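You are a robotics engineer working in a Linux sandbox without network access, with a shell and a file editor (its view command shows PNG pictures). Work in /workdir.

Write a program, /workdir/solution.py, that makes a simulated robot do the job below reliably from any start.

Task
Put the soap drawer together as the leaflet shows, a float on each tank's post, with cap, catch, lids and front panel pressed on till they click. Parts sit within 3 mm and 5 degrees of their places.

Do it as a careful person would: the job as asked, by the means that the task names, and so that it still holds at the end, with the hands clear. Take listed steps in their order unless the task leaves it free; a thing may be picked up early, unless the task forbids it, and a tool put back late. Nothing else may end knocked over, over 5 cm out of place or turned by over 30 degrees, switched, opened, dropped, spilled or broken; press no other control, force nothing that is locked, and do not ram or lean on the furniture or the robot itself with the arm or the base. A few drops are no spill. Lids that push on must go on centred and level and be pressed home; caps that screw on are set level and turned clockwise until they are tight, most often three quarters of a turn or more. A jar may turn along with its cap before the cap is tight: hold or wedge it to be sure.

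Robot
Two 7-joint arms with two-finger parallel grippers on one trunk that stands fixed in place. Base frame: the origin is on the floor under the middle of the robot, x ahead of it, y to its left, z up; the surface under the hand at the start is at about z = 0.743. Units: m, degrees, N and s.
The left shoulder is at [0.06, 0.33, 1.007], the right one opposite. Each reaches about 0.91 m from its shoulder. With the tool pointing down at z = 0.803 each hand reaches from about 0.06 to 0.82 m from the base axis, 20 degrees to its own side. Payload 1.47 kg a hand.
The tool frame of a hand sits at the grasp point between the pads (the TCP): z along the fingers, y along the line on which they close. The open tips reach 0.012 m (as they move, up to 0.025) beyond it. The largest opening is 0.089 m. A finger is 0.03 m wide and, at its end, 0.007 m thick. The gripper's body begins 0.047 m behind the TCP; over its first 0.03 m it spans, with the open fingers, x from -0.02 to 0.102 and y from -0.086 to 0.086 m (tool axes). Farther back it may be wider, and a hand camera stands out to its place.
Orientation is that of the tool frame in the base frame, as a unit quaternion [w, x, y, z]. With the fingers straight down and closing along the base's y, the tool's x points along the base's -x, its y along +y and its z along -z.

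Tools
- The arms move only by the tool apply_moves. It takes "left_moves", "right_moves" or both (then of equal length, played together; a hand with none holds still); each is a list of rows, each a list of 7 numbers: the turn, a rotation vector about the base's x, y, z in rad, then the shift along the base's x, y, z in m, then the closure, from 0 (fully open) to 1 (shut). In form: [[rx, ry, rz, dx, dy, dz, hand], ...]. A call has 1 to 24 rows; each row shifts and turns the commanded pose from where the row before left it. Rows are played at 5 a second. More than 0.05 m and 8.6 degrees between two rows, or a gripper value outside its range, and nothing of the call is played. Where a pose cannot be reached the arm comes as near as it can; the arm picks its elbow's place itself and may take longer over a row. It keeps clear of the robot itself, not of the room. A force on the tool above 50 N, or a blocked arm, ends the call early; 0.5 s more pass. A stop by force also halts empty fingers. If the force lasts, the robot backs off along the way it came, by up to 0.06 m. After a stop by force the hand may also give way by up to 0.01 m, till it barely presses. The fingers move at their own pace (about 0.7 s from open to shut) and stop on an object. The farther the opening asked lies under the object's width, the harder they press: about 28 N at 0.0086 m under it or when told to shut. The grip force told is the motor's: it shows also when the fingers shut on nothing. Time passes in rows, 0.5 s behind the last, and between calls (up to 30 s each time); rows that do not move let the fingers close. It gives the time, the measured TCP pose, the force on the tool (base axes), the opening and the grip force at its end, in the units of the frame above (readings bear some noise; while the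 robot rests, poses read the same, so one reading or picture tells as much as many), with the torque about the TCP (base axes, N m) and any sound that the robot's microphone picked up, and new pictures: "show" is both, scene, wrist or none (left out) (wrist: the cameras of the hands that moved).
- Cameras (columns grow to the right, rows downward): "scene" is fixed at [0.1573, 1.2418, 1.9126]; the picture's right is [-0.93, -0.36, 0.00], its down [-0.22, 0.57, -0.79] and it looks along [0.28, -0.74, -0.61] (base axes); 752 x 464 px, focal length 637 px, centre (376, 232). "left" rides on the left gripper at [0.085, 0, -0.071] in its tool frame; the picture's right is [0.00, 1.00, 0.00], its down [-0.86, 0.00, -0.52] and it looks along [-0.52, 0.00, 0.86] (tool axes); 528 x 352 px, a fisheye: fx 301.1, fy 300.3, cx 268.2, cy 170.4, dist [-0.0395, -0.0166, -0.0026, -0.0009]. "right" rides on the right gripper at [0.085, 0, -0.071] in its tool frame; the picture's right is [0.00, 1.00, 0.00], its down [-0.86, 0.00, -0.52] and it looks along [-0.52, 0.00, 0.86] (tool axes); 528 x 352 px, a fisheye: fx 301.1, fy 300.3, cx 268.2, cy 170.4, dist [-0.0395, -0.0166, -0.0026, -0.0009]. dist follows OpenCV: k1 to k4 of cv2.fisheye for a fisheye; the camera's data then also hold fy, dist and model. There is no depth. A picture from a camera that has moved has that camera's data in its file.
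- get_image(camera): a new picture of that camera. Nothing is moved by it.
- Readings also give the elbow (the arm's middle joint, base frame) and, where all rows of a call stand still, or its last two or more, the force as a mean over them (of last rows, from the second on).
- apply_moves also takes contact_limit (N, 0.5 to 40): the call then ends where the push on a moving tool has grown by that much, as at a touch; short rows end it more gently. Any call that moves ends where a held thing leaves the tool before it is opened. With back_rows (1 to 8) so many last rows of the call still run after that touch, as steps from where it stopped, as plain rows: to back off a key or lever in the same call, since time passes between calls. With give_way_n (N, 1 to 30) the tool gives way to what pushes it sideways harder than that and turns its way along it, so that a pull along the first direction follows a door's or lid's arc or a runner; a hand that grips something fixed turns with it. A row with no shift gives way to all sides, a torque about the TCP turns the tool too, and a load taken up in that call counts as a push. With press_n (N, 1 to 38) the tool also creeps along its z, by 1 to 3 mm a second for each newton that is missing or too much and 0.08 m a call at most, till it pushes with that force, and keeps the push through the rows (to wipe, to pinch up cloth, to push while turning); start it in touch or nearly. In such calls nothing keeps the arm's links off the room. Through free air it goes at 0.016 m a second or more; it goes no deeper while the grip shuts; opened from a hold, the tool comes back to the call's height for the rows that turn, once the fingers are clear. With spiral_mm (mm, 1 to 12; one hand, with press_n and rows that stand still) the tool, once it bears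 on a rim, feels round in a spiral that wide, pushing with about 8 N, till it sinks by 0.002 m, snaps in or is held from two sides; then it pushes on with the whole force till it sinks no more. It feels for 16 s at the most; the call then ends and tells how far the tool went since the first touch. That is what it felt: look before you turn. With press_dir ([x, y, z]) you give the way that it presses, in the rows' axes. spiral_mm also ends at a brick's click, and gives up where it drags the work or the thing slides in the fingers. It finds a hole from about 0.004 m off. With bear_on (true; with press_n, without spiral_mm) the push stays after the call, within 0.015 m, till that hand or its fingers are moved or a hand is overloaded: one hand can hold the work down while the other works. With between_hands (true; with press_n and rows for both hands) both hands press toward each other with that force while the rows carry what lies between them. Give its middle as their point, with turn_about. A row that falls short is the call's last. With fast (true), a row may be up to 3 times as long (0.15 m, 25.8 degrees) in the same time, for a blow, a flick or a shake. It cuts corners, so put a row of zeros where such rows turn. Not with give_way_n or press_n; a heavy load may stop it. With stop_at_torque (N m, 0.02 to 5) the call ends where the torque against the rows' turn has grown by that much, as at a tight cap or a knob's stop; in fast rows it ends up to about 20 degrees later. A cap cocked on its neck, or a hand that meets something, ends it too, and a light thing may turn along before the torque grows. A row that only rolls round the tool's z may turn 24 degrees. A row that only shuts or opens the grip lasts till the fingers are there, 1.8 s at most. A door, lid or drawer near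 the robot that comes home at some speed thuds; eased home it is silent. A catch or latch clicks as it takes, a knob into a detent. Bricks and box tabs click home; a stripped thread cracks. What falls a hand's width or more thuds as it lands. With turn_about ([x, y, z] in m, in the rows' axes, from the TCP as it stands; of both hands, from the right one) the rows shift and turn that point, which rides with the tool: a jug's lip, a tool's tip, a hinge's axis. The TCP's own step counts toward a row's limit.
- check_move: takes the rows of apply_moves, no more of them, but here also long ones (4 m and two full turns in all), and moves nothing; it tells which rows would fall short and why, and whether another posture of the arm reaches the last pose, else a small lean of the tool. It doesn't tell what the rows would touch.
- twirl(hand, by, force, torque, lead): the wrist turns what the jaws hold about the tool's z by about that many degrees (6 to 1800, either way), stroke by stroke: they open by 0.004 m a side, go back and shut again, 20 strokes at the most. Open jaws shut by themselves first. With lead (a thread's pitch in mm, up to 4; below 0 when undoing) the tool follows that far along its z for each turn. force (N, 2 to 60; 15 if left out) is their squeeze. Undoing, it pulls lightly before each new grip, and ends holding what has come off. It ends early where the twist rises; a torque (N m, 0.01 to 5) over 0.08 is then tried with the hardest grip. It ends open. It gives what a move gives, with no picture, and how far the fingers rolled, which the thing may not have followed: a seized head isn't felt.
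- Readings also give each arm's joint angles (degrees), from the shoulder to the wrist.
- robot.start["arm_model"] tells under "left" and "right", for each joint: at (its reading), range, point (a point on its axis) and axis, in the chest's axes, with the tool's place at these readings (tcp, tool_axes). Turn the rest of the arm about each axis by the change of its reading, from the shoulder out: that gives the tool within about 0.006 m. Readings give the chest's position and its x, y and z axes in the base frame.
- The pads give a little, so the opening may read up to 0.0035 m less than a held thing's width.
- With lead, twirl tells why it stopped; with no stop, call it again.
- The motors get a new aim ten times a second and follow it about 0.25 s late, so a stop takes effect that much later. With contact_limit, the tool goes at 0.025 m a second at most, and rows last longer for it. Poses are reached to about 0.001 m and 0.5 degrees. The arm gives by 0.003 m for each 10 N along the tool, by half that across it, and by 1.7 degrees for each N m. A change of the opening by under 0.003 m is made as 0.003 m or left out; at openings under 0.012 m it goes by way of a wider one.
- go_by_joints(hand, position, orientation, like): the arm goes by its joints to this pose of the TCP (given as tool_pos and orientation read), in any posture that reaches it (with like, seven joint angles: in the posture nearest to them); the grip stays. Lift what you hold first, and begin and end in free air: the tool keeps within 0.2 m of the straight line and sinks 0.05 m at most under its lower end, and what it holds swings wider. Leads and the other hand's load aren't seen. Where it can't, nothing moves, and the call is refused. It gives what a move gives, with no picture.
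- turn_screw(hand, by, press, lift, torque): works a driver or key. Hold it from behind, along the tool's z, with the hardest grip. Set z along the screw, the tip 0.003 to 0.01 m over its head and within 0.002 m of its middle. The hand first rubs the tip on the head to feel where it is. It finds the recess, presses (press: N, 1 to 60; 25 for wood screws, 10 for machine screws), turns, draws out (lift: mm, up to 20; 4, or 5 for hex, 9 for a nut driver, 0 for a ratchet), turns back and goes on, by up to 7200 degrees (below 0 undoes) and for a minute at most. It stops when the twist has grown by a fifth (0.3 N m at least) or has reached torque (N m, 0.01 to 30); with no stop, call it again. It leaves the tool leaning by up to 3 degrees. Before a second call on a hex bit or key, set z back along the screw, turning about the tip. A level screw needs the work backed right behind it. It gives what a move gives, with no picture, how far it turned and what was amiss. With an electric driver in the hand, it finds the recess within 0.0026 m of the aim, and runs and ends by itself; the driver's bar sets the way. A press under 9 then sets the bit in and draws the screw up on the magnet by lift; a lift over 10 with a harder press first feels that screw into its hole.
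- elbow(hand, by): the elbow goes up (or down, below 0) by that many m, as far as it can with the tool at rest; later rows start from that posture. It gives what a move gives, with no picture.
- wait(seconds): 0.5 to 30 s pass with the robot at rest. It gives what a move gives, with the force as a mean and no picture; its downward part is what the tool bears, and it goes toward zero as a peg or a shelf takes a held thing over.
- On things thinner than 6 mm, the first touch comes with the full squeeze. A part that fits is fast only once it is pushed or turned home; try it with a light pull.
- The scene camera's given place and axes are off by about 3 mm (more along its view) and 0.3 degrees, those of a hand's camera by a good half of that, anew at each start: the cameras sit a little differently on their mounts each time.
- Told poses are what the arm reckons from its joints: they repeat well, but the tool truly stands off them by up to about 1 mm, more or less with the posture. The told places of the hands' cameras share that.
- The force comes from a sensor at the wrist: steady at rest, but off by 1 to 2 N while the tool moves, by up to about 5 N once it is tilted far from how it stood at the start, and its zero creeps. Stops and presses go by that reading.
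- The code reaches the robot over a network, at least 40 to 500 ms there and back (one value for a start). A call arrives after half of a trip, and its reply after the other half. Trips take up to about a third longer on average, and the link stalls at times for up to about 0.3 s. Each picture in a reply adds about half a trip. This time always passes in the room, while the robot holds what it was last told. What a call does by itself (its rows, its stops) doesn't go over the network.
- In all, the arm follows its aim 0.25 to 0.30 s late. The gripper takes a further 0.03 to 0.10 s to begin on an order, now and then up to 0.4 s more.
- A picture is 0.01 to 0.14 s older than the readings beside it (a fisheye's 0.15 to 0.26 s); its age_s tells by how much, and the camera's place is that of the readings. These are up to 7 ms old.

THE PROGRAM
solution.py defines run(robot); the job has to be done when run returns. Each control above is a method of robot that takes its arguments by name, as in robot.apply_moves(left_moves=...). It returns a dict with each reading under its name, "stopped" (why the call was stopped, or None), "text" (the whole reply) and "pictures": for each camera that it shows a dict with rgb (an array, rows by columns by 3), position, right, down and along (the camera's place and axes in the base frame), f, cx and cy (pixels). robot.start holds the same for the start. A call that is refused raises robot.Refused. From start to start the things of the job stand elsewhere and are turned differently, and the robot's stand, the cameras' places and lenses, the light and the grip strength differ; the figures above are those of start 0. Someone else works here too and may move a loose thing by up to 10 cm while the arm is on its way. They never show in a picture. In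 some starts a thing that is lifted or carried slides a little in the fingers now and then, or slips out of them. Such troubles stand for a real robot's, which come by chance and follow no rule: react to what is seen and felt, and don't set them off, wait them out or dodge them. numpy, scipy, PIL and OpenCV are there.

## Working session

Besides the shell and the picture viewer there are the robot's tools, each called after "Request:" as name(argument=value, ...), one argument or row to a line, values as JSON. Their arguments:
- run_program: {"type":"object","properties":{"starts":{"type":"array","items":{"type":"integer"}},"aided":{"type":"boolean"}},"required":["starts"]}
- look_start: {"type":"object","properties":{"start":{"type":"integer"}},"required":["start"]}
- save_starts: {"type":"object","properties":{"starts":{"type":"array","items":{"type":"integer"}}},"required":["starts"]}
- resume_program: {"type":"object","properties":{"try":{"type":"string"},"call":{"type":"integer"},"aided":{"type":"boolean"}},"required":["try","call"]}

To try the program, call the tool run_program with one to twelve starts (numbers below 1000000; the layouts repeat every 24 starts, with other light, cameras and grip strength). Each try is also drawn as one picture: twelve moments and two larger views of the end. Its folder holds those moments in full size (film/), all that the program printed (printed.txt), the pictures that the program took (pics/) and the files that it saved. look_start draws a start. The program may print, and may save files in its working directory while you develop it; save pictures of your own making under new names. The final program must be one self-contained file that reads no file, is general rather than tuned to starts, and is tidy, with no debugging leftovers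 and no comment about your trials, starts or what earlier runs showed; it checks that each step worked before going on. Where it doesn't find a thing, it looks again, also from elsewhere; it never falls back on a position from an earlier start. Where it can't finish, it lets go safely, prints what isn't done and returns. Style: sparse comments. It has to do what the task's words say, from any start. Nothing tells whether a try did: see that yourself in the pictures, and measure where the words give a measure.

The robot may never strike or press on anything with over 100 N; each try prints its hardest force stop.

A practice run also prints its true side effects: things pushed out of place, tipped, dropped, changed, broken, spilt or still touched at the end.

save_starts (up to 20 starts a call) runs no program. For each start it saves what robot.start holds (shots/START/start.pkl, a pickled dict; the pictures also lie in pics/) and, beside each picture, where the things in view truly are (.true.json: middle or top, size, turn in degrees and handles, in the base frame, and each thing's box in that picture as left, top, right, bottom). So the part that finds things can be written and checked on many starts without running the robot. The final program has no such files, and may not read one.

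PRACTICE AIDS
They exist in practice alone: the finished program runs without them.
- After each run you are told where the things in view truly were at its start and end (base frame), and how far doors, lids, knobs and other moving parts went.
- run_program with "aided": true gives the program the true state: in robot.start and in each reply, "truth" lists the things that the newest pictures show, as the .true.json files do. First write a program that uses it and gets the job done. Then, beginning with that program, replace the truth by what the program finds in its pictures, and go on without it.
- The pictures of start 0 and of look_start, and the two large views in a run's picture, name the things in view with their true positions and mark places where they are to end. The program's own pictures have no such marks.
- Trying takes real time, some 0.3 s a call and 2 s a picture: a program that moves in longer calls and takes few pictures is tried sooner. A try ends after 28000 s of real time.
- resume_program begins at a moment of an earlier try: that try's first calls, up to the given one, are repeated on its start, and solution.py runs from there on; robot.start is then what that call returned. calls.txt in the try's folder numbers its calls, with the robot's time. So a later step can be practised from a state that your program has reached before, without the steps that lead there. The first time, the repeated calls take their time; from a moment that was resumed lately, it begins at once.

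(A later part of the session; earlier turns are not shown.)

```bash
cd /workdir && cut -c1-260 runs/008_start3/log.txt
```

```text
  2     4    >  {"left joints allow a turn about the tool's z of": [200.0, -230.0]}
  2     4 photo 0 left j [-13, -16, -1, 129, 16, 31, -26]
  4     9    >  {"right joints allow a turn about the tool's z of": [220.0, -210.0]}
  4     9 photo 1 right j [-4, -19, -1, 132, 6, 29, -10]
  6    13    >  {"left joints allow a turn about the tool's z of": [220.0, -200.0]}
  6    13 photo 2 left j [20, -13, 0, 126, -23, 34, 36]
  7    18    >  {"left joints allow a turn about the tool's z of": [140.0, -240.0]}
 10    23    >  {"right joints allow a turn about the tool's z of": [130.0, -220.0]}
 10    23 photo 3 right j [26, -7, 2, 119, -28, 38, 46]
 11    31    >  {"left joints allow a turn about the tool's z of": [150.0, -210.0]}
 12    35    >  {"right joints allow a turn about the tool's z of": [50.0, -330.0]}
 13    36    >  {"right joints allow a turn about the tool's z of": [50.0, -330.0]}
 13    36 photo 4 right j [31, 41, -1, 63, 1, 76, 134]
 14    41    >  {"right joints allow a turn about the tool's z of": [190.0, -190.0]}
 15    42    >  {"right joints allow a turn about the tool's z of": [190.0, -190.0]}
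 15    42 photo 5 right j [14, 41, 23, 69, -10, 62, 4]
 16    48    >  {"right joints allow a turn about the tool's z of": [310.0, -60.0]}
 17    49    >  {"right joints allow a turn about the tool's z of": [310.0, -60.0]}
 17    49 photo 6 right j [12, 47, 41, 62, -30, 81, -117]
 18    54    >  {"right joints allow a turn about the tool's z of": [200.0, -160.0]}
 19    60    >  {"left joints allow a turn about the tool's z of": [60.0, -320.0]}
 20    61    >  {"left joints allow a turn about the tool's z of": [60.0, -320.0]}
 20    61 photo 7 left j [7, 35, 32, 78, -19, 73, -125]
 21    66    >  {"left joints allow a turn about the tool's z of": [180.0, -200.0]}
 22    67    >  {"left joints allow a turn about the tool's z of": [180.0, -200.0]}
 22    67 photo 8 left j [14, 40, 12, 67, 4, 69, -9]
 23    72    >  {"left joints allow a turn about the tool's z of": [320.0, -60.0]}
 24    73    >  {"left joints allow a turn about the tool's z of": [320.0, -60.0]}
 24    73 photo 9 left j [35, 32, -15, 78, 8, 71, 124]
 24    73 plan siphon cap 1.54 right True False 15.10 15.00
 25    83    >  {"left joints allow a turn about the tool's z of": [140.0, -230.0]}
 26    87    >  {"right joints allow a turn about the tool's z of": [80.0, -290.0]}
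 27    88    >  {"right joints allow a turn about the tool's z of": [80.0, -290.0]}
 27    88 photo 10 right j [16, 48, 8, 62, -22, 73, 103]
 27    88 pick siphon cap 0.98 80 0.75 0.02
 28    90    >  {"right joints allow a turn about the tool's z of": [80.0, -290.0]}
 29    92    >  {"right joints allow a turn about the tool's z of": [80.0, -290.0]}
 30    94    >  {"right joints allow a turn about the tool's z of": [80.0, -290.0]}
 31    96    >  {"right joints allow a turn about the tool's z of": [90.0, -290.0]}
 32    97    >  {"right joints allow a turn about the tool's z of": [90.0, -290.0]}
 33    99    >  {"right joints allow a turn about the tool's z of": [90.0, -290.0]}
 34   101    >  {"right joints allow a turn about the tool's z of": [90.0, -290.0]}
 35   104    > stopped in row 8 (right hand): the held thing left the tool; the commanded pose is now the {"right joints allow a turn about the tool's z of": [120.0, -250.0], 'stopped in row 8 (right hand)': 'the held thing left the tool; the commanded pose is
 35   104 ## the siphon cap slipped out of the fingers
 36   107    >  {"right joints allow a turn about the tool's z of": [200.0, -160.0]}
 38   110    >  {"left joints allow a turn about the tool's z of": [200.0, -230.0]}
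 38   110 photo 11 left j [-14, -16, -1, 129, 16, 31, -25]
 39   113    >  {"right joints allow a turn about the tool's z of": [200.0, -160.0]}
 41   116    >  {"right joints allow a turn about the tool's z of": [220.0, -210.0]}
 41   116 photo 12 right j [-5, -19, 0, 132, 6, 29, -10]
 43   120    >  {"left joints allow a turn about the tool's z of": [220.0, -200.0]}
 43   120 photo 13 left j [20, -13, 0, 125, -23, 34, 36]
 44   123    >  {"left joints allow a turn about the tool's z of": [140.0, -230.0]}
 47   128    >  {"right joints allow a turn about the tool's z of": [130.0, -220.0]}
 47   128 photo 14 right j [27, -7, 2, 119, -28, 38, 47]
 47   128 plan siphon cap 5.14 left True False 45.12 15.00
 48   133    >  {"right joints allow a turn about the tool's z of": [230.0, -150.0]}
 50   141    >  {"left joints allow a turn about the tool's z of": [80.0, -340.0]}
 51   142    >  {"left joints allow a turn about the tool's z of": [70.0, -350.0]}
 52   143    >  {"left joints allow a turn about the tool's z of": [70.0, -350.0]}
 52   143 photo 15 left j [23, 41, 23, 90, -54, 37, -110]
 52   143 pick siphon cap 0.97 80 1.29 1.25
 53   145    >  {"left joints allow a turn about the tool's z of": [70.0, -350.0]}
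 54   146    >  {"left joints allow a turn about the tool's z of": [70.0, -350.0]}
 55   147    >  {"left joints allow a turn about the tool's z of": [70.0, -350.0]}
 56   150    >  {"left joints allow a turn about the tool's z of": [70.0, -350.0]}
 57   151    >  {"left joints allow a turn about the tool's z of": [70.0, -350.0]}
 58   152    >  {"left joints allow a turn about the tool's z of": [70.0, -350.0]}
 59   154    >  {"left joints allow a turn about the tool's z of": [70.0, -350.0]}
 60   159    >  {"left joints allow a turn about the tool's z of": [210.0, -180.0]}
 61   162    >  {"left joints allow a turn about the tool's z of": [280.0, -110.0]}
 62   163    >  {"left joints allow a turn about the tool's z of": [280.0, -110.0]}
 62   163 photo 16 left j [50, 52, -21, 71, -35, 53, 98]
 62   163 load siphon cap 1 0.46 1.51 0.88 9.40 14 [0.8 0.4 0.8] [-0.3 0.0 -0.5 0.0 -0.4 0.1] [-4.4 0.0 2.7 -0.0 -3.2 3.0]
 62   163 load siphon cap 1 0.83 8.50 0.88 9.09 15 [0.8 0.4 0.8] [-0.0 0.0 0.0 0.0 0.0 0.1] [-0.1 0.1 0.1 -0.0 0.1 0.1]
 62   163 base drawer 0.98 99 [-0.1 -1.6 -0.2] 0.05
 63   165    >  {"left joints allow a turn about the tool's z of": [290.0, -110.0]}
 64   166    >  {"left joints allow a turn about the tool's z of": [290.0, -110.0]}
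 65   167    >  {"left joints allow a turn about the tool's z of": [290.0, -110.0]}
 66   168    >  {"left joints allow a turn about the tool's z of": [290.0, -110.0]}
 67   170    > stopped in row 5 (left hand): the force on the tool changed by as much as was asked; the c {"left joints allow a turn about the tool's z of": [290.0, -110.0], 'stopped in row 5 (left hand)': "the force on the tool changed by as much as was asked
 67   170 down [-0.6 0.1 24.0] [1.5 0.9 0.3] 15.60 t: 170.3|left_tool_pos: [0.7064, 0.0209, 0.8465]|left_orientation: [-0.132, 0.849, 0.336, 0.386]|left_force: [1.5, 0.9, 0.3]|left_wrist_torque: [-0.05, 0.26, 0.1]|left_finger_gap: 0.0156|left_finger_force: 27.
 68   173    >  {"left joints allow a turn about the tool's z of": [290.0, -100.0]}
 68   173 press 8 [-0.4 -0.1 23.5] [-1.8 2.3 7.5] 15.60 t: 173.2|left_tool_pos: [0.7067, 0.0206, 0.846]|left_orientation: [-0.134, 0.848, 0.337, 0.386]|left_force: [-1.8, 2.3, 7.5]|left_mean force: [-1.36, 2.16, 6.74]|left_wrist_torque: [0.13, 0.45, 0.15]|left
 69   176    > stopped in row 4 (left hand): it sank and bears again, or is held from two sides; the comm {"left joints allow a turn about the tool's z of": [290.0, -100.0], 'the left tool went since the first touch': [-0.0019, 0.002, -0.022], 'stopped in row 
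 69   176 spiral [-0.5 0.2 1.5] [1.6 1.1 2.2] 16.00 t: 176.5|left_tool_pos: [0.7047, 0.0223, 0.8238]|left_orientation: [-0.109, 0.843, 0.341, 0.401]|left_force: [1.6, 1.1, 2.2]|left_mean force: [0.09, 1.71, 4.21]|left_wrist_torque: [-0.03, 0.3, 0.07]|left_fing
 70   179    >  {"left joints allow a turn about the tool's z of": [290.0, -100.0], 'heard': 'snap'}
 70   179 press 20 [1.1 -0.1 -0.5] [-3.5 3.3 20.7] 16.40 t: 179.4|left_tool_pos: [0.7061, 0.0216, 0.8217]|left_orientation: [-0.113, 0.841, 0.341, 0.404]|left_force: [-3.5, 3.3, 20.7]|left_mean force: [-2.8, 2.74, 16.97]|left_wrist_torque: [0.4, 0.59, 0.16]|le
 71   182    >  {"left joints allow a turn about the tool's z of": [290.0, -100.0]}
 71   182 press 36 [1.5 -0.2 -0.5] [-10.3 5.7 35.9] 16.40 t: 182.3|left_tool_pos: [0.7063, 0.0214, 0.8216]|left_orientation: [-0.114, 0.838, 0.344, 0.407]|left_force: [-10.3, 5.7, 35.9]|left_mean force: [-9.7, 5.49, 33.76]|left_wrist_torque: [0.62, 0.73, 0.28]
 72   184    >  {"left joints allow a turn about the tool's z of": [290.0, -100.0]}
 72   184 ease [0.4 -0.2 -0.5] [4.8 -0.8 2.2] 16.40 t: 183.9|left_tool_pos: [0.7056, 0.0217, 0.8217]|left_orientation: [-0.112, 0.844, 0.338, 0.402]|left_force: [4.8, -0.8, 2.2]|left_mean force: [2.18, 0.57, 11.78]|left_wrist_torque: [0.24, 0.37, -0.01]|left_f
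 73   185    >  {"left joints allow a turn about the tool's z of": [290.0, -100.0]}
 74   187    >  {"left joints allow a turn about the tool's z of": [290.0, -110.0]}
 75   188    >  {"left joints allow a turn about the tool's z of": [290.0, -110.0]}
 76   190    >  {"left joints allow a turn about the tool's z of": [290.0, -110.0]}
 76   190 photo 17 left j [59, 48, -26, 80, -39, 52, 111]
 76   190 verify 0.97 73 [-1.2 0.4 0.3] 1.13
 76   190 plan release catch 1.79 left True False 15.05 26.00
 77   194    >  {"left joints allow a turn about the tool's z of": [200.0, -210.0]}
 78   195    >  {"left joints allow a turn about the tool's z of": [200.0, -210.0]}
 78   195 photo 18 left j [-11, 29, 5, 102, -3, 34, -2]
 78   195 pick release catch 0.92 56 1.39 2.55
 79   197    >  {"left joints allow a turn about the tool's z of": [200.0, -210.0]}
 80   198    >  {"left joints allow a turn about the tool's z of": [210.0, -210.0]}
 81   199    >  {"left joints allow a turn about the tool's z of": [210.0, -210.0]}
 82   201    >  {"left joints allow a turn about the tool's z of": [210.0, -210.0]}
 83   202    >  {"left joints allow a turn about the tool's z of": [210.0, -210.0]}
 84   204    >  {"left joints allow a turn about the tool's z of": [210.0, -210.0]}
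 85   205    >  {"left joints allow a turn about the tool's z of": [210.0, -210.0]}
 86   210    >  {"left joints allow a turn about the tool's z of": [220.0, -160.0]}
 87   211    >  {"left joints allow a turn about the tool's z of": [220.0, -160.0]}
 87   211 photo 19 left j [30, 57, 4, 54, -12, 56, 32]
 87   211 load release catch 1 0.78 21.67 0.85 25.59 51 [0.6 0.2 0.7] [-0.2 -0.1 0.2 0.1 -0.8 -0.0] [-1.5 -0.0 2.3 0.0 -1.1 -0.1]
 87   211 base drawer 0.96 102 [-0.5 0.9 -0.0] 0.21
 88   213    >  {"left joints allow a turn about the tool's z of": [220.0, -160.0]}
 89   214    >  {"left joints allow a turn about the tool's z of": [220.0, -160.0]}
 90   216    >  {"left joints allow a turn about the tool's z of": [220.0, -160.0]}
 91   217    >  {"left joints allow a turn about the tool's z of": [220.0, -160.0]}
 92   219    > stopped in row 7 (left hand): the force on the tool changed by as much as was asked; the c {"left joints allow a turn about the tool's z of": [220.0, -160.0], 'stopped in row 7 (left hand)': "the force on the tool changed by as much as was asked
 92   219 down [0.0 0.1 2.1] [0.6 0.3 0.9] 26.00 t: 219.2|left_tool_pos: [0.714, -0.0425, 0.8287]|left_orientation: [0.005, 0.989, -0.042, 0.138]|left_force: [0.6, 0.3, 0.9]|left_wrist_torque: [-0.01, 0.13, -0.01]|left_finger_gap: 0.026|left_finger_force: 27.8
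 93   222    >  {"left joints allow a turn about the tool's z of": [220.0, -160.0]}
 93   222 press 8 [0.1 -0.1 2.0] [-4.0 2.9 8.8] 26.00 t: 222.2|left_tool_pos: [0.714, -0.0426, 0.8286]|left_orientation: [0.006, 0.989, -0.042, 0.139]|left_force: [-4.0, 2.9, 8.8]|left_mean force: [-3.09, 2.44, 7.08]|left_wrist_torque: [0.08, 0.22, 0.01]|left_
 94   225    >  {"left joints allow a turn about the tool's z of": [220.0, -160.0]}
 94   225 press 20 [0.4 -0.2 1.8] [-11.8 7.6 20.1] 26.00 t: 225.1|left_tool_pos: [0.7142, -0.0427, 0.8283]|left_orientation: [0.006, 0.989, -0.041, 0.142]|left_force: [-11.8, 7.6, 20.1]|left_mean force: [-10.29, 6.6, 18.15]|left_wrist_torque: [0.18, 0.31, -0.0
 95   228    >  {"left joints allow a turn about the tool's z of": [220.0, -160.0], 'heard': 'snap'}
 95   228 press 36 [4.4 -0.7 -4.7] [-14.3 10.0 34.4] 26.00 t: 228.0|left_tool_pos: [0.7174, -0.0431, 0.8215]|left_orientation: [0.008, 0.987, -0.04, 0.155]|left_force: [-14.3, 10.0, 34.4]|left_mean force: [-14.44, 9.81, 30.85]|left_wrist_torque: [0.24, 0.08, 0
 96   230    >  {"left joints allow a turn about the tool's z of": [220.0, -160.0]}
 96   230 ease [3.1 -0.3 -4.8] [4.6 -1.1 3.1] 26.00 t: 229.7|left_tool_pos: [0.7166, -0.0427, 0.8216]|left_orientation: [0.008, 0.988, -0.043, 0.147]|left_force: [4.6, -1.1, 3.1]|left_mean force: [-0.26, 1.8, 12.76]|left_wrist_torque: [-0.09, -0.2, -0.06]|left
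 97   231    >  {"left joints allow a turn about the tool's z of": [220.0, -160.0]}
 98   233    >  {"left joints allow a turn about the tool's z of": [220.0, -160.0]}
 99   235    >  {"left joints allow a turn about the tool's z of": [220.0, -160.0]}
100   236    >  {"left joints allow a turn about the tool's z of": [220.0, -160.0]}
100   236 photo 20 left j [30, 48, 4, 64, -12, 54, 33]
100   236 verify 0.65 44 [-0.7 -2.5 -1.5] 1.67
100   236 plan powder flap 0.34 right True False 0.13 6.00
101   242    >  {"left joints allow a turn about the tool's z of": [150.0, -210.0]}
102   246    >  {"right joints allow a turn about the tool's z of": [310.0, -110.0]}
103   247    >  {"right joints allow a turn about the tool's z of": [310.0, -110.0]}
103   247 photo 21 right j [-14, 21, 13, 103, -6, 59, -96]
103   247 pick powder flap 0.92 107 1.31 1.42
104   249    >  {"right joints allow a turn about the tool's z of": [310.0, -110.0]}
105   250    >  {"right joints allow a turn about the tool's z of": [310.0, -110.0]}
106   251    >  {"right joints allow a turn about the tool's z of": [310.0, -110.0]}
107   254    >  {"right joints allow a turn about the tool's z of": [310.0, -110.0]}
108   255    >  {"right joints allow a turn about the tool's z of": [310.0, -110.0]}
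109   256    >  {"right joints allow a turn about the tool's z of": [310.0, -110.0]}
110   258    >  {"right joints allow a turn about the tool's z of": [310.0, -110.0]}
111   262    >  {"right joints allow a turn about the tool's z of": [240.0, -140.0]}
112   263    >  {"right joints allow a turn about the tool's z of": [240.0, -140.0]}
112   263 photo 22 right j [23, 48, 16, 62, -13, 71, -46]
112   263 load powder flap 1 0.77 20.01 0.92 37.51 74 [1.0 0.2 1.2] [-0.0 -0.4 -0.1 -0.0 -0.1 -0.1] [-3.2 -0.3 0.6 -0.2 2.2 -0.2]
112   263 load powder flap 1 0.92 37.72 0.93 38.78 89 [1.2 0.2 1.5] [-0.0 -0.0 -0.0 -0.0 0.1 0.0] [0.2 0.0 -0.3 -0.0 0.1 -0.0]
112   263 base drawer 0.57 126 [-2.4 -1.6 -0.0] 0.73
113   264    >  {"right joints allow a turn about the tool's z of": [240.0, -140.0]}
114   266    >  {"right joints allow a turn about the tool's z of": [240.0, -140.0]}
115   267    >  {"right joints allow a turn about the tool's z of": [240.0, -140.0]}
< truncated lines 158-282 >
...  {"right joints allow a turn about the tool's z of": [60.0, -320.0]}
201   434 photo 34 right j [29, 45, -4, 71, 3, 64, 121]
201   434 load float of the pink tank 1 0.95 24.48 0.94 24.90 35 [0.5 0.2 0.6] [-0.1 -0.3 -0.2 -0.0 0.1 0.0] [0.1 -0.3 -0.5 -0.0 0.2 -1.1]
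201   434 base drawer 0.86 148 [-0.5 1.2 -0.1] 0.09
201   434 base pink tank 0.97 69 [0.3 -0.2 0.0] 0.08
202   435    >  {"right joints allow a turn about the tool's z of": [60.0, -320.0]}
203   436    >  {"right joints allow a turn about the tool's z of": [60.0, -320.0]}
204   437    >  {"right joints allow a turn about the tool's z of": [60.0, -320.0]}
205   438    >  {"right joints allow a turn about the tool's z of": [60.0, -320.0]}
206   442    >  {"right joints allow a turn about the tool's z of": [60.0, -320.0]}
206   442 down [-0.3 0.3 13.4] [0.0 -0.4 -0.8] 28.00 t: 441.6|left_tool_pos: [0.6006, 0.584, 1.0008]|left_orientation: [-0.002, 0.995, 0.001, 0.1]|left_force: [0.5, 0.3, 0.3]|left_wrist_torque: [-0.04, 0.1, 0.0]|left_finger_gap: 0.0884|left_finger_force: 0.0|l
207   443    >  {"right joints allow a turn about the tool's z of": [60.0, -320.0]}
207   443 ease [-0.3 0.4 11.3] [-0.2 -0.5 -0.4] 28.00 t: 443.4|left_tool_pos: [0.6006, 0.5839, 1.0008]|left_orientation: [-0.002, 0.995, 0.001, 0.1]|left_force: [0.6, 0.3, 0.3]|left_mean force: [0.54, 0.36, 0.41]|left_wrist_torque: [-0.04, 0.11, 0.0]|left_fing
208   445    >  {"right joints allow a turn about the tool's z of": [60.0, -320.0]}
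209   447    >  {"right joints allow a turn about the tool's z of": [60.0, -320.0]}
210   449    >  {"right joints allow a turn about the tool's z of": [60.0, -320.0]}
211   451    >  {"right joints allow a turn about the tool's z of": [60.0, -320.0]}
211   451 photo 35 right j [29, 43, -4, 70, 4, 66, 121]
211   451 verify 0.71 29 [0.2 0.1 1.4] 0.24
211   451 plan blue lid 2.98 right True False 15.03 31.00
212   457    >  {"right joints allow a turn about the tool's z of": [270.0, -130.0]}
213   458    >  {"right joints allow a turn about the tool's z of": [280.0, -120.0]}
214   460    >  {"right joints allow a turn about the tool's z of": [280.0, -120.0]}
214   460 photo 36 right j [-26, 37, 32, 93, -4, 53, -82]
214   460 pick blue lid 0.99 181 0.84 0.03
215   461    >  {"right joints allow a turn about the tool's z of": [280.0, -120.0]}
216   462    >  {"right joints allow a turn about the tool's z of": [280.0, -120.0]}
217   464    >  {"right joints allow a turn about the tool's z of": [280.0, -120.0]}
218   466    >  {"right joints allow a turn about the tool's z of": [290.0, -120.0]}
219   467    >  {"right joints allow a turn about the tool's z of": [290.0, -120.0]}
220   469    >  {"right joints allow a turn about the tool's z of": [290.0, -120.0]}
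221   470    >  {"right joints allow a turn about the tool's z of": [280.0, -120.0]}
222   474    >  {"right joints allow a turn about the tool's z of": [240.0, -140.0]}
223   475    >  {"right joints allow a turn about the tool's z of": [240.0, -140.0]}
223   475 photo 37 right j [16, 51, 29, 66, -13, 57, -44]
223   475 load blue lid 1 0.93 52.41 0.93 52.84 114 [0.2 0.2 0.2] [0.2 0.0 0.3 0.1 0.0 -0.6] [0.3 0.1 0.3 0.1 -0.1 -0.6]
223   475 base drawer 0.98 145 [-0.6 -0.9 -0.0] 0.02
223   475 base blue tank 0.79 22 [0.1 -0.5 0.0] 0.06
224   476    >  {"right joints allow a turn about the tool's z of": [240.0, -150.0]}
225   478    >  {"right joints allow a turn about the tool's z of": [240.0, -150.0]}
226   478    >  {"right joints allow a turn about the tool's z of": [240.0, -140.0]}
227   480    >  {"right joints allow a turn about the tool's z of": [240.0, -140.0]}
228   482    > stopped in row 5 (right hand): the force on the tool changed by as much as was asked; the  {"right joints allow a turn about the tool's z of": [240.0, -140.0], 'stopped in row 5 (right hand)': "the force on the tool changed by as much as was ask
228   482 down [0.4 0.2 1.0] [-0.3 -1.0 0.6] 32.00 t: 481.7|left_tool_pos: [0.6006, 0.584, 1.0006]|left_orientation: [-0.002, 0.995, 0.001, 0.1]|left_force: [0.7, 0.3, 0.3]|left_wrist_torque: [-0.05, 0.13, 0.0]|left_finger_gap: 0.0884|left_finger_force: 0.0|le
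229   485    >  {"right joints allow a turn about the tool's z of": [240.0, -140.0]}
229   485 press 8 [1.3 1.1 0.7] [-2.2 -2.8 8.3] 32.00 t: 484.6|left_tool_pos: [0.6004, 0.5839, 1.0008]|left_orientation: [-0.002, 0.995, 0.001, 0.1]|left_force: [0.7, 0.2, 0.3]|left_mean force: [0.66, 0.28, 0.32]|left_wrist_torque: [-0.03, 0.13, 0.0]|left_fing
230   488    >  {"right joints allow a turn about the tool's z of": [240.0, -140.0], 'heard': 'snap'}
230   488 press 20 [1.4 1.1 -0.2] [-7.7 -6.9 19.6] 32.00 t: 487.5|left_tool_pos: [0.6001, 0.5838, 1.0011]|left_orientation: [-0.002, 0.995, 0.001, 0.1]|left_force: [0.6, 0.2, 0.3]|left_mean force: [0.65, 0.3, 0.34]|left_wrist_torque: [-0.03, 0.11, 0.0]|left_fi
231   490    >  {"right joints allow a turn about the tool's z of": [240.0, -150.0]}
231   490 press 36 [1.8 1.5 -0.4] [-15.4 -13.5 35.6] 32.00 t: 490.4|left_tool_pos: [0.5996, 0.5837, 1.0017]|left_orientation: [-0.002, 0.995, 0.001, 0.101]|left_force: [0.7, 0.4, 0.5]|left_mean force: [0.64, 0.32, 0.38]|left_wrist_torque: [-0.06, 0.14, -0.01]|
232   492    >  {"right joints allow a turn about the tool's z of": [240.0, -140.0]}
232   492 ease [1.0 0.8 -0.1] [-0.4 -0.8 2.7] 32.00 t: 492.1|left_tool_pos: [0.6005, 0.5841, 1.0007]|left_orientation: [-0.002, 0.995, 0.001, 0.1]|left_force: [0.6, 0.4, 0.4]|left_mean force: [0.65, 0.4, 0.36]|left_wrist_torque: [-0.07, 0.12, -0.01]|left_finge
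233   494    >  {"right joints allow a turn about the tool's z of": [240.0, -140.0]}
234   496    >  {"right joints allow a turn about the tool's z of": [240.0, -140.0]}
235   498    >  {"right joints allow a turn about the tool's z of": [240.0, -140.0]}
236   499    >  {"right joints allow a turn about the tool's z of": [240.0, -140.0]}
236   499 photo 38 right j [14, 45, 30, 70, -11, 59, -45]
236   499 verify 0.92 181 [-0.1 1.5 1.4] 1.24
236   499 plan pink lid 2.76 left True False 0.04 31.00
237   504    >  {"right joints allow a turn about the tool's z of": [200.0, -160.0]}
238   507    >  {"left joints allow a turn about the tool's z of": [300.0, -100.0]}
239   508    >  {"left joints allow a turn about the tool's z of": [300.0, -100.0]}
239   508 photo 39 left j [2, 15, -1, 119, 0, 46, 83]
239   508 pick pink lid 0.97 134 1.03 0.05
240   510    >  {"left joints allow a turn about the tool's z of": [300.0, -100.0]}
241   511    >  {"left joints allow a turn about the tool's z of": [300.0, -100.0]}
242   513    >  {"left joints allow a turn about the tool's z of": [300.0, -100.0]}
243   515    >  {"left joints allow a turn about the tool's z of": [300.0, -130.0]}
244   516    >  {"left joints allow a turn about the tool's z of": [300.0, -130.0]}
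245   518    >  {"left joints allow a turn about the tool's z of": [300.0, -130.0]}
246   519    >  {"left joints allow a turn about the tool's z of": [300.0, -130.0]}
247   524    >  {"left joints allow a turn about the tool's z of": [310.0, -60.0]}
248   525    >  {"left joints allow a turn about the tool's z of": [310.0, -60.0]}
248   525 photo 40 left j [30, 44, 4, 69, -3, 67, 119]
248   525 load pink lid 1 0.87 41.30 0.87 41.41 118 [0.2 0.3 0.2] [-0.7 0.0 -0.3 -0.2 1.2 0.3] [-0.7 0.0 -0.4 -0.2 1.4 0.3]
248   525 base drawer 0.90 45 [1.5 -0.8 0.1] 0.50
248   525 base pink tank 0.71 25 [-0.0 0.9 -0.1] 0.10
249   526    >  {"left joints allow a turn about the tool's z of": [320.0, -60.0]}
250   528    >  {"left joints allow a turn about the tool's z of": [320.0, -60.0]}
251   529    >  {"left joints allow a turn about the tool's z of": [320.0, -60.0]}
252   530    >  {"left joints allow a turn about the tool's z of": [320.0, -60.0]}
253   532    >  {"left joints allow a turn about the tool's z of": [320.0, -70.0]}
253   532 down [0.0 0.1 1.3] [-1.1 0.3 3.4] 32.00 t: 531.7|left_tool_pos: [0.6176, -0.029, 0.8437]|left_orientation: [0.006, 0.739, 0.674, -0.009]|left_force: [-1.1, 0.3, 3.4]|left_wrist_torque: [0.08, 0.08, 0.02]|left_finger_gap: 0.032|left_finger_force: 28.0
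254   535    >  {"left joints allow a turn about the tool's z of": [320.0, -70.0]}
254   535 press 8 [0.1 -0.2 1.1] [-4.7 1.7 7.7] 32.00 t: 534.6|left_tool_pos: [0.6177, -0.0293, 0.8435]|left_orientation: [0.006, 0.739, 0.674, -0.009]|left_force: [-4.7, 1.7, 7.7]|left_mean force: [-4.32, 1.68, 7.24]|left_wrist_torque: [0.14, 0.11, 0.06]|left
255   538    >  {"left joints allow a turn about the tool's z of": [320.0, -70.0]}
255   538 press 20 [0.2 -0.7 0.8] [-8.7 4.0 19.5] 32.00 t: 537.5|left_tool_pos: [0.6177, -0.0298, 0.8432]|left_orientation: [0.008, 0.739, 0.674, -0.008]|left_force: [-8.7, 4.0, 19.5]|left_mean force: [-8.41, 3.9, 17.99]|left_wrist_torque: [0.25, 0.37, 0.05]|l
256   540    >  {"left joints allow a turn about the tool's z of": [320.0, -70.0], 'heard': 'snap'}
256   540 press 36 [0.2 -0.9 -0.4] [-17.1 9.9 36.1] 32.00 t: 540.4|left_tool_pos: [0.6176, -0.03, 0.842]|left_orientation: [0.008, 0.739, 0.674, -0.007]|left_force: [-17.1, 9.9, 36.1]|left_mean force: [-16.07, 9.03, 33.66]|left_wrist_torque: [0.41, 0.65, 0.05]
257   542    >  {"left joints allow a turn about the tool's z of": [320.0, -70.0]}
257   542 ease [0.4 -0.0 0.1] [-0.2 -1.7 0.6] 32.00 t: 542.1|left_tool_pos: [0.6179, -0.0291, 0.8425]|left_orientation: [0.008, 0.739, 0.674, -0.008]|left_force: [-0.2, -1.7, 0.6]|left_mean force: [-4.58, 1.48, 10.78]|left_wrist_torque: [-0.03, -0.01, 0.02]|le
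258   543    >  {"left joints allow a turn about the tool's z of": [320.0, -70.0]}
259   546    >  {"left joints allow a turn about the tool's z of": [310.0, -60.0]}
260   548    >  {"left joints allow a turn about the tool's z of": [310.0, -60.0]}
261   549    >  {"left joints allow a turn about the tool's z of": [310.0, -60.0]}
261   549 photo 41 left j [30, 42, 4, 67, -2, 71, 118]
261   549 verify 0.77 134 [0.6 1.1 0.3] 0.49
261   549 plan front panel 1.55 left True False 7.51 20.40
262   553    >  {"left joints allow a turn about the tool's z of": [280.0, -100.0]}
263   554    >  {"left joints allow a turn about the tool's z of": [280.0, -100.0]}
263   554 photo 42 left j [8, 44, -4, 70, -5, 59, 88]
263   554 pick front panel 0.84 130 1.00 0.36
264   556    >  {"left joints allow a turn about the tool's z of": [280.0, -100.0]}
265   558    >  {"left joints allow a turn about the tool's z of": [280.0, -100.0]}
266   559    >  {"left joints allow a turn about the tool's z of": [280.0, -100.0]}
267   562    >  {"left joints allow a turn about the tool's z of": [280.0, -100.0]}
268   563    >  {"left joints allow a turn about the tool's z of": [280.0, -100.0]}
269   564    >  {"left joints allow a turn about the tool's z of": [280.0, -100.0]}
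270   566    >  {"left joints allow a turn about the tool's z of": [280.0, -100.0]}
271   569    >  {"left joints allow a turn about the tool's z of": [330.0, -60.0]}
272   570    >  {"left joints allow a turn about the tool's z of": [330.0, -60.0]}
272   570 photo 43 left j [32, 24, 3, 100, -9, 59, 124]
272   570 load front panel 1 0.93 25.01 0.94 25.29 54 [7.9 0.2 1.2] [0.1 0.1 -0.7 0.0 0.9 0.2] [0.0 0.1 -2.0 0.0 0.1 0.2]
273   575    >  {"right joints allow a turn about the tool's z of": [80.0, -270.0]}
274   576    >  {"right joints allow a turn about the tool's z of": [80.0, -270.0]}
274   576 photo 44 right j [-4, 3, 18, 121, 43, 56, 93]
274   576 load front panel 2 0.72 40.11 0.59 36.58 188 [1.8 0.1 0.8] [-0.0 -0.1 -0.3 -0.0 -1.2 -0.1] [-8.1 -0.6 -3.7 1.6 -1.8 0.5]
275   581    >  {"right joints allow a turn about the tool's z of": [200.0, -150.0]}
275   581 base drawer 0.28 47 [1.0 -0.1 0.0] 0.02
276   582    >  {"left joints allow a turn about the tool's z of": [330.0, -60.0]}
277   584    >  {"left joints allow a turn about the tool's z of": [330.0, -60.0]}
278   585    >  {"left joints allow a turn about the tool's z of": [330.0, -60.0]}
279   586    >  {"left joints allow a turn about the tool's z of": [320.0, -60.0]}
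280   588    > stopped in row 4 (left hand): the force on the tool changed by as much as was asked; the c {"left joints allow a turn about the tool's z of": [320.0, -60.0], 'stopped in row 4 (left hand)': "the force on the tool changed by as much as was asked;
280   588 down [0.3 -0.4 32.1] [0.0 0.3 0.7] 20.80 t: 587.5|left_tool_pos: [0.5335, 0.0369, 0.8566]|left_orientation: [-0.048, 0.737, 0.673, 0.053]|left_force: [0.0, 0.3, 0.7]|left_wrist_torque: [-0.05, 0.21, -0.03]|left_finger_gap: 0.0208|left_finger_force: 2
281   591    >  {"left joints allow a turn about the tool's z of": [320.0, -90.0]}
281   591 press 8 [1.0 -0.8 32.0] [-1.0 0.4 5.4] 21.20 t: 590.6|left_tool_pos: [0.5342, 0.0366, 0.8565]|left_orientation: [-0.046, 0.738, 0.671, 0.052]|left_force: [-1.0, 0.4, 5.4]|left_mean force: [-1.33, 0.96, 6.24]|left_wrist_torque: [-0.26, 0.28, -0.19]|le
282   597    > stopped in row 4 (left hand): it sank and bears again, or is held from two sides; the comm {"left joints allow a turn about the tool's z of": [330.0, -90.0], 'the left tool went since the first touch': [-0.0007, 0.0028, -0.0301], 'heard': 'snap'
282   597 spiral [0.4 2.2 2.1] [0.1 -0.8 0.8] 21.20 t: 597.0|left_tool_pos: [0.5334, 0.0392, 0.8266]|left_orientation: [-0.049, 0.735, 0.674, 0.058]|left_force: [0.1, -0.8, 0.8]|left_mean force: [-0.85, 0.4, 4.88]|left_wrist_torque: [-0.03, 0.16, 0.02]|left_fi
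283   600    >  {"left joints allow a turn about the tool's z of": [330.0, -90.0]}
283   600 press 20 [0.4 2.0 2.1] [-8.4 5.6 20.2] 21.20 t: 599.9|left_tool_pos: [0.5335, 0.0391, 0.8266]|left_orientation: [-0.049, 0.735, 0.673, 0.057]|left_force: [-8.4, 5.6, 20.2]|left_mean force: [-7.37, 4.99, 17.58]|left_wrist_torque: [0.12, 0.42, -0.03]|l
284   603    >  {"left joints allow a turn about the tool's z of": [330.0, -90.0]}
284   603 press 36 [0.7 2.0 2.1] [-15.6 10.7 36.2] 21.20 t: 602.9|left_tool_pos: [0.5338, 0.0389, 0.8265]|left_orientation: [-0.051, 0.736, 0.673, 0.058]|left_force: [-15.6, 10.7, 36.2]|left_mean force: [-14.79, 10.07, 33.95]|left_wrist_torque: [0.23, 0.67, -0
285   605    >  {"left joints allow a turn about the tool's z of": [330.0, -90.0]}
285   605 ease [0.7 1.9 2.0] [1.6 -0.9 -2.1] 21.20 t: 604.6|left_tool_pos: [0.5337, 0.0389, 0.8265]|left_orientation: [-0.049, 0.736, 0.673, 0.058]|left_force: [1.6, -0.9, -2.1]|left_mean force: [-2.0, 1.56, 6.8]|left_wrist_torque: [-0.04, 0.18, -0.03]|left_fi
286   606    >  {"left joints allow a turn about the tool's z of": [330.0, -90.0]}
287   608    >  {"left joints allow a turn about the tool's z of": [320.0, -50.0]}
288   610    >  {"left joints allow a turn about the tool's z of": [320.0, -50.0]}
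289   612    >  {"left joints allow a turn about the tool's z of": [320.0, -50.0]}
289   612 photo 45 left j [34, 24, 2, 96, -9, 64, 125]
289   612 verify 0.86 108 [0.5 5.0 9.1] 6.81
290   616    >  {"left joints allow a turn about the tool's z of": [150.0, -230.0]}
290   616 cpu 28.21
```

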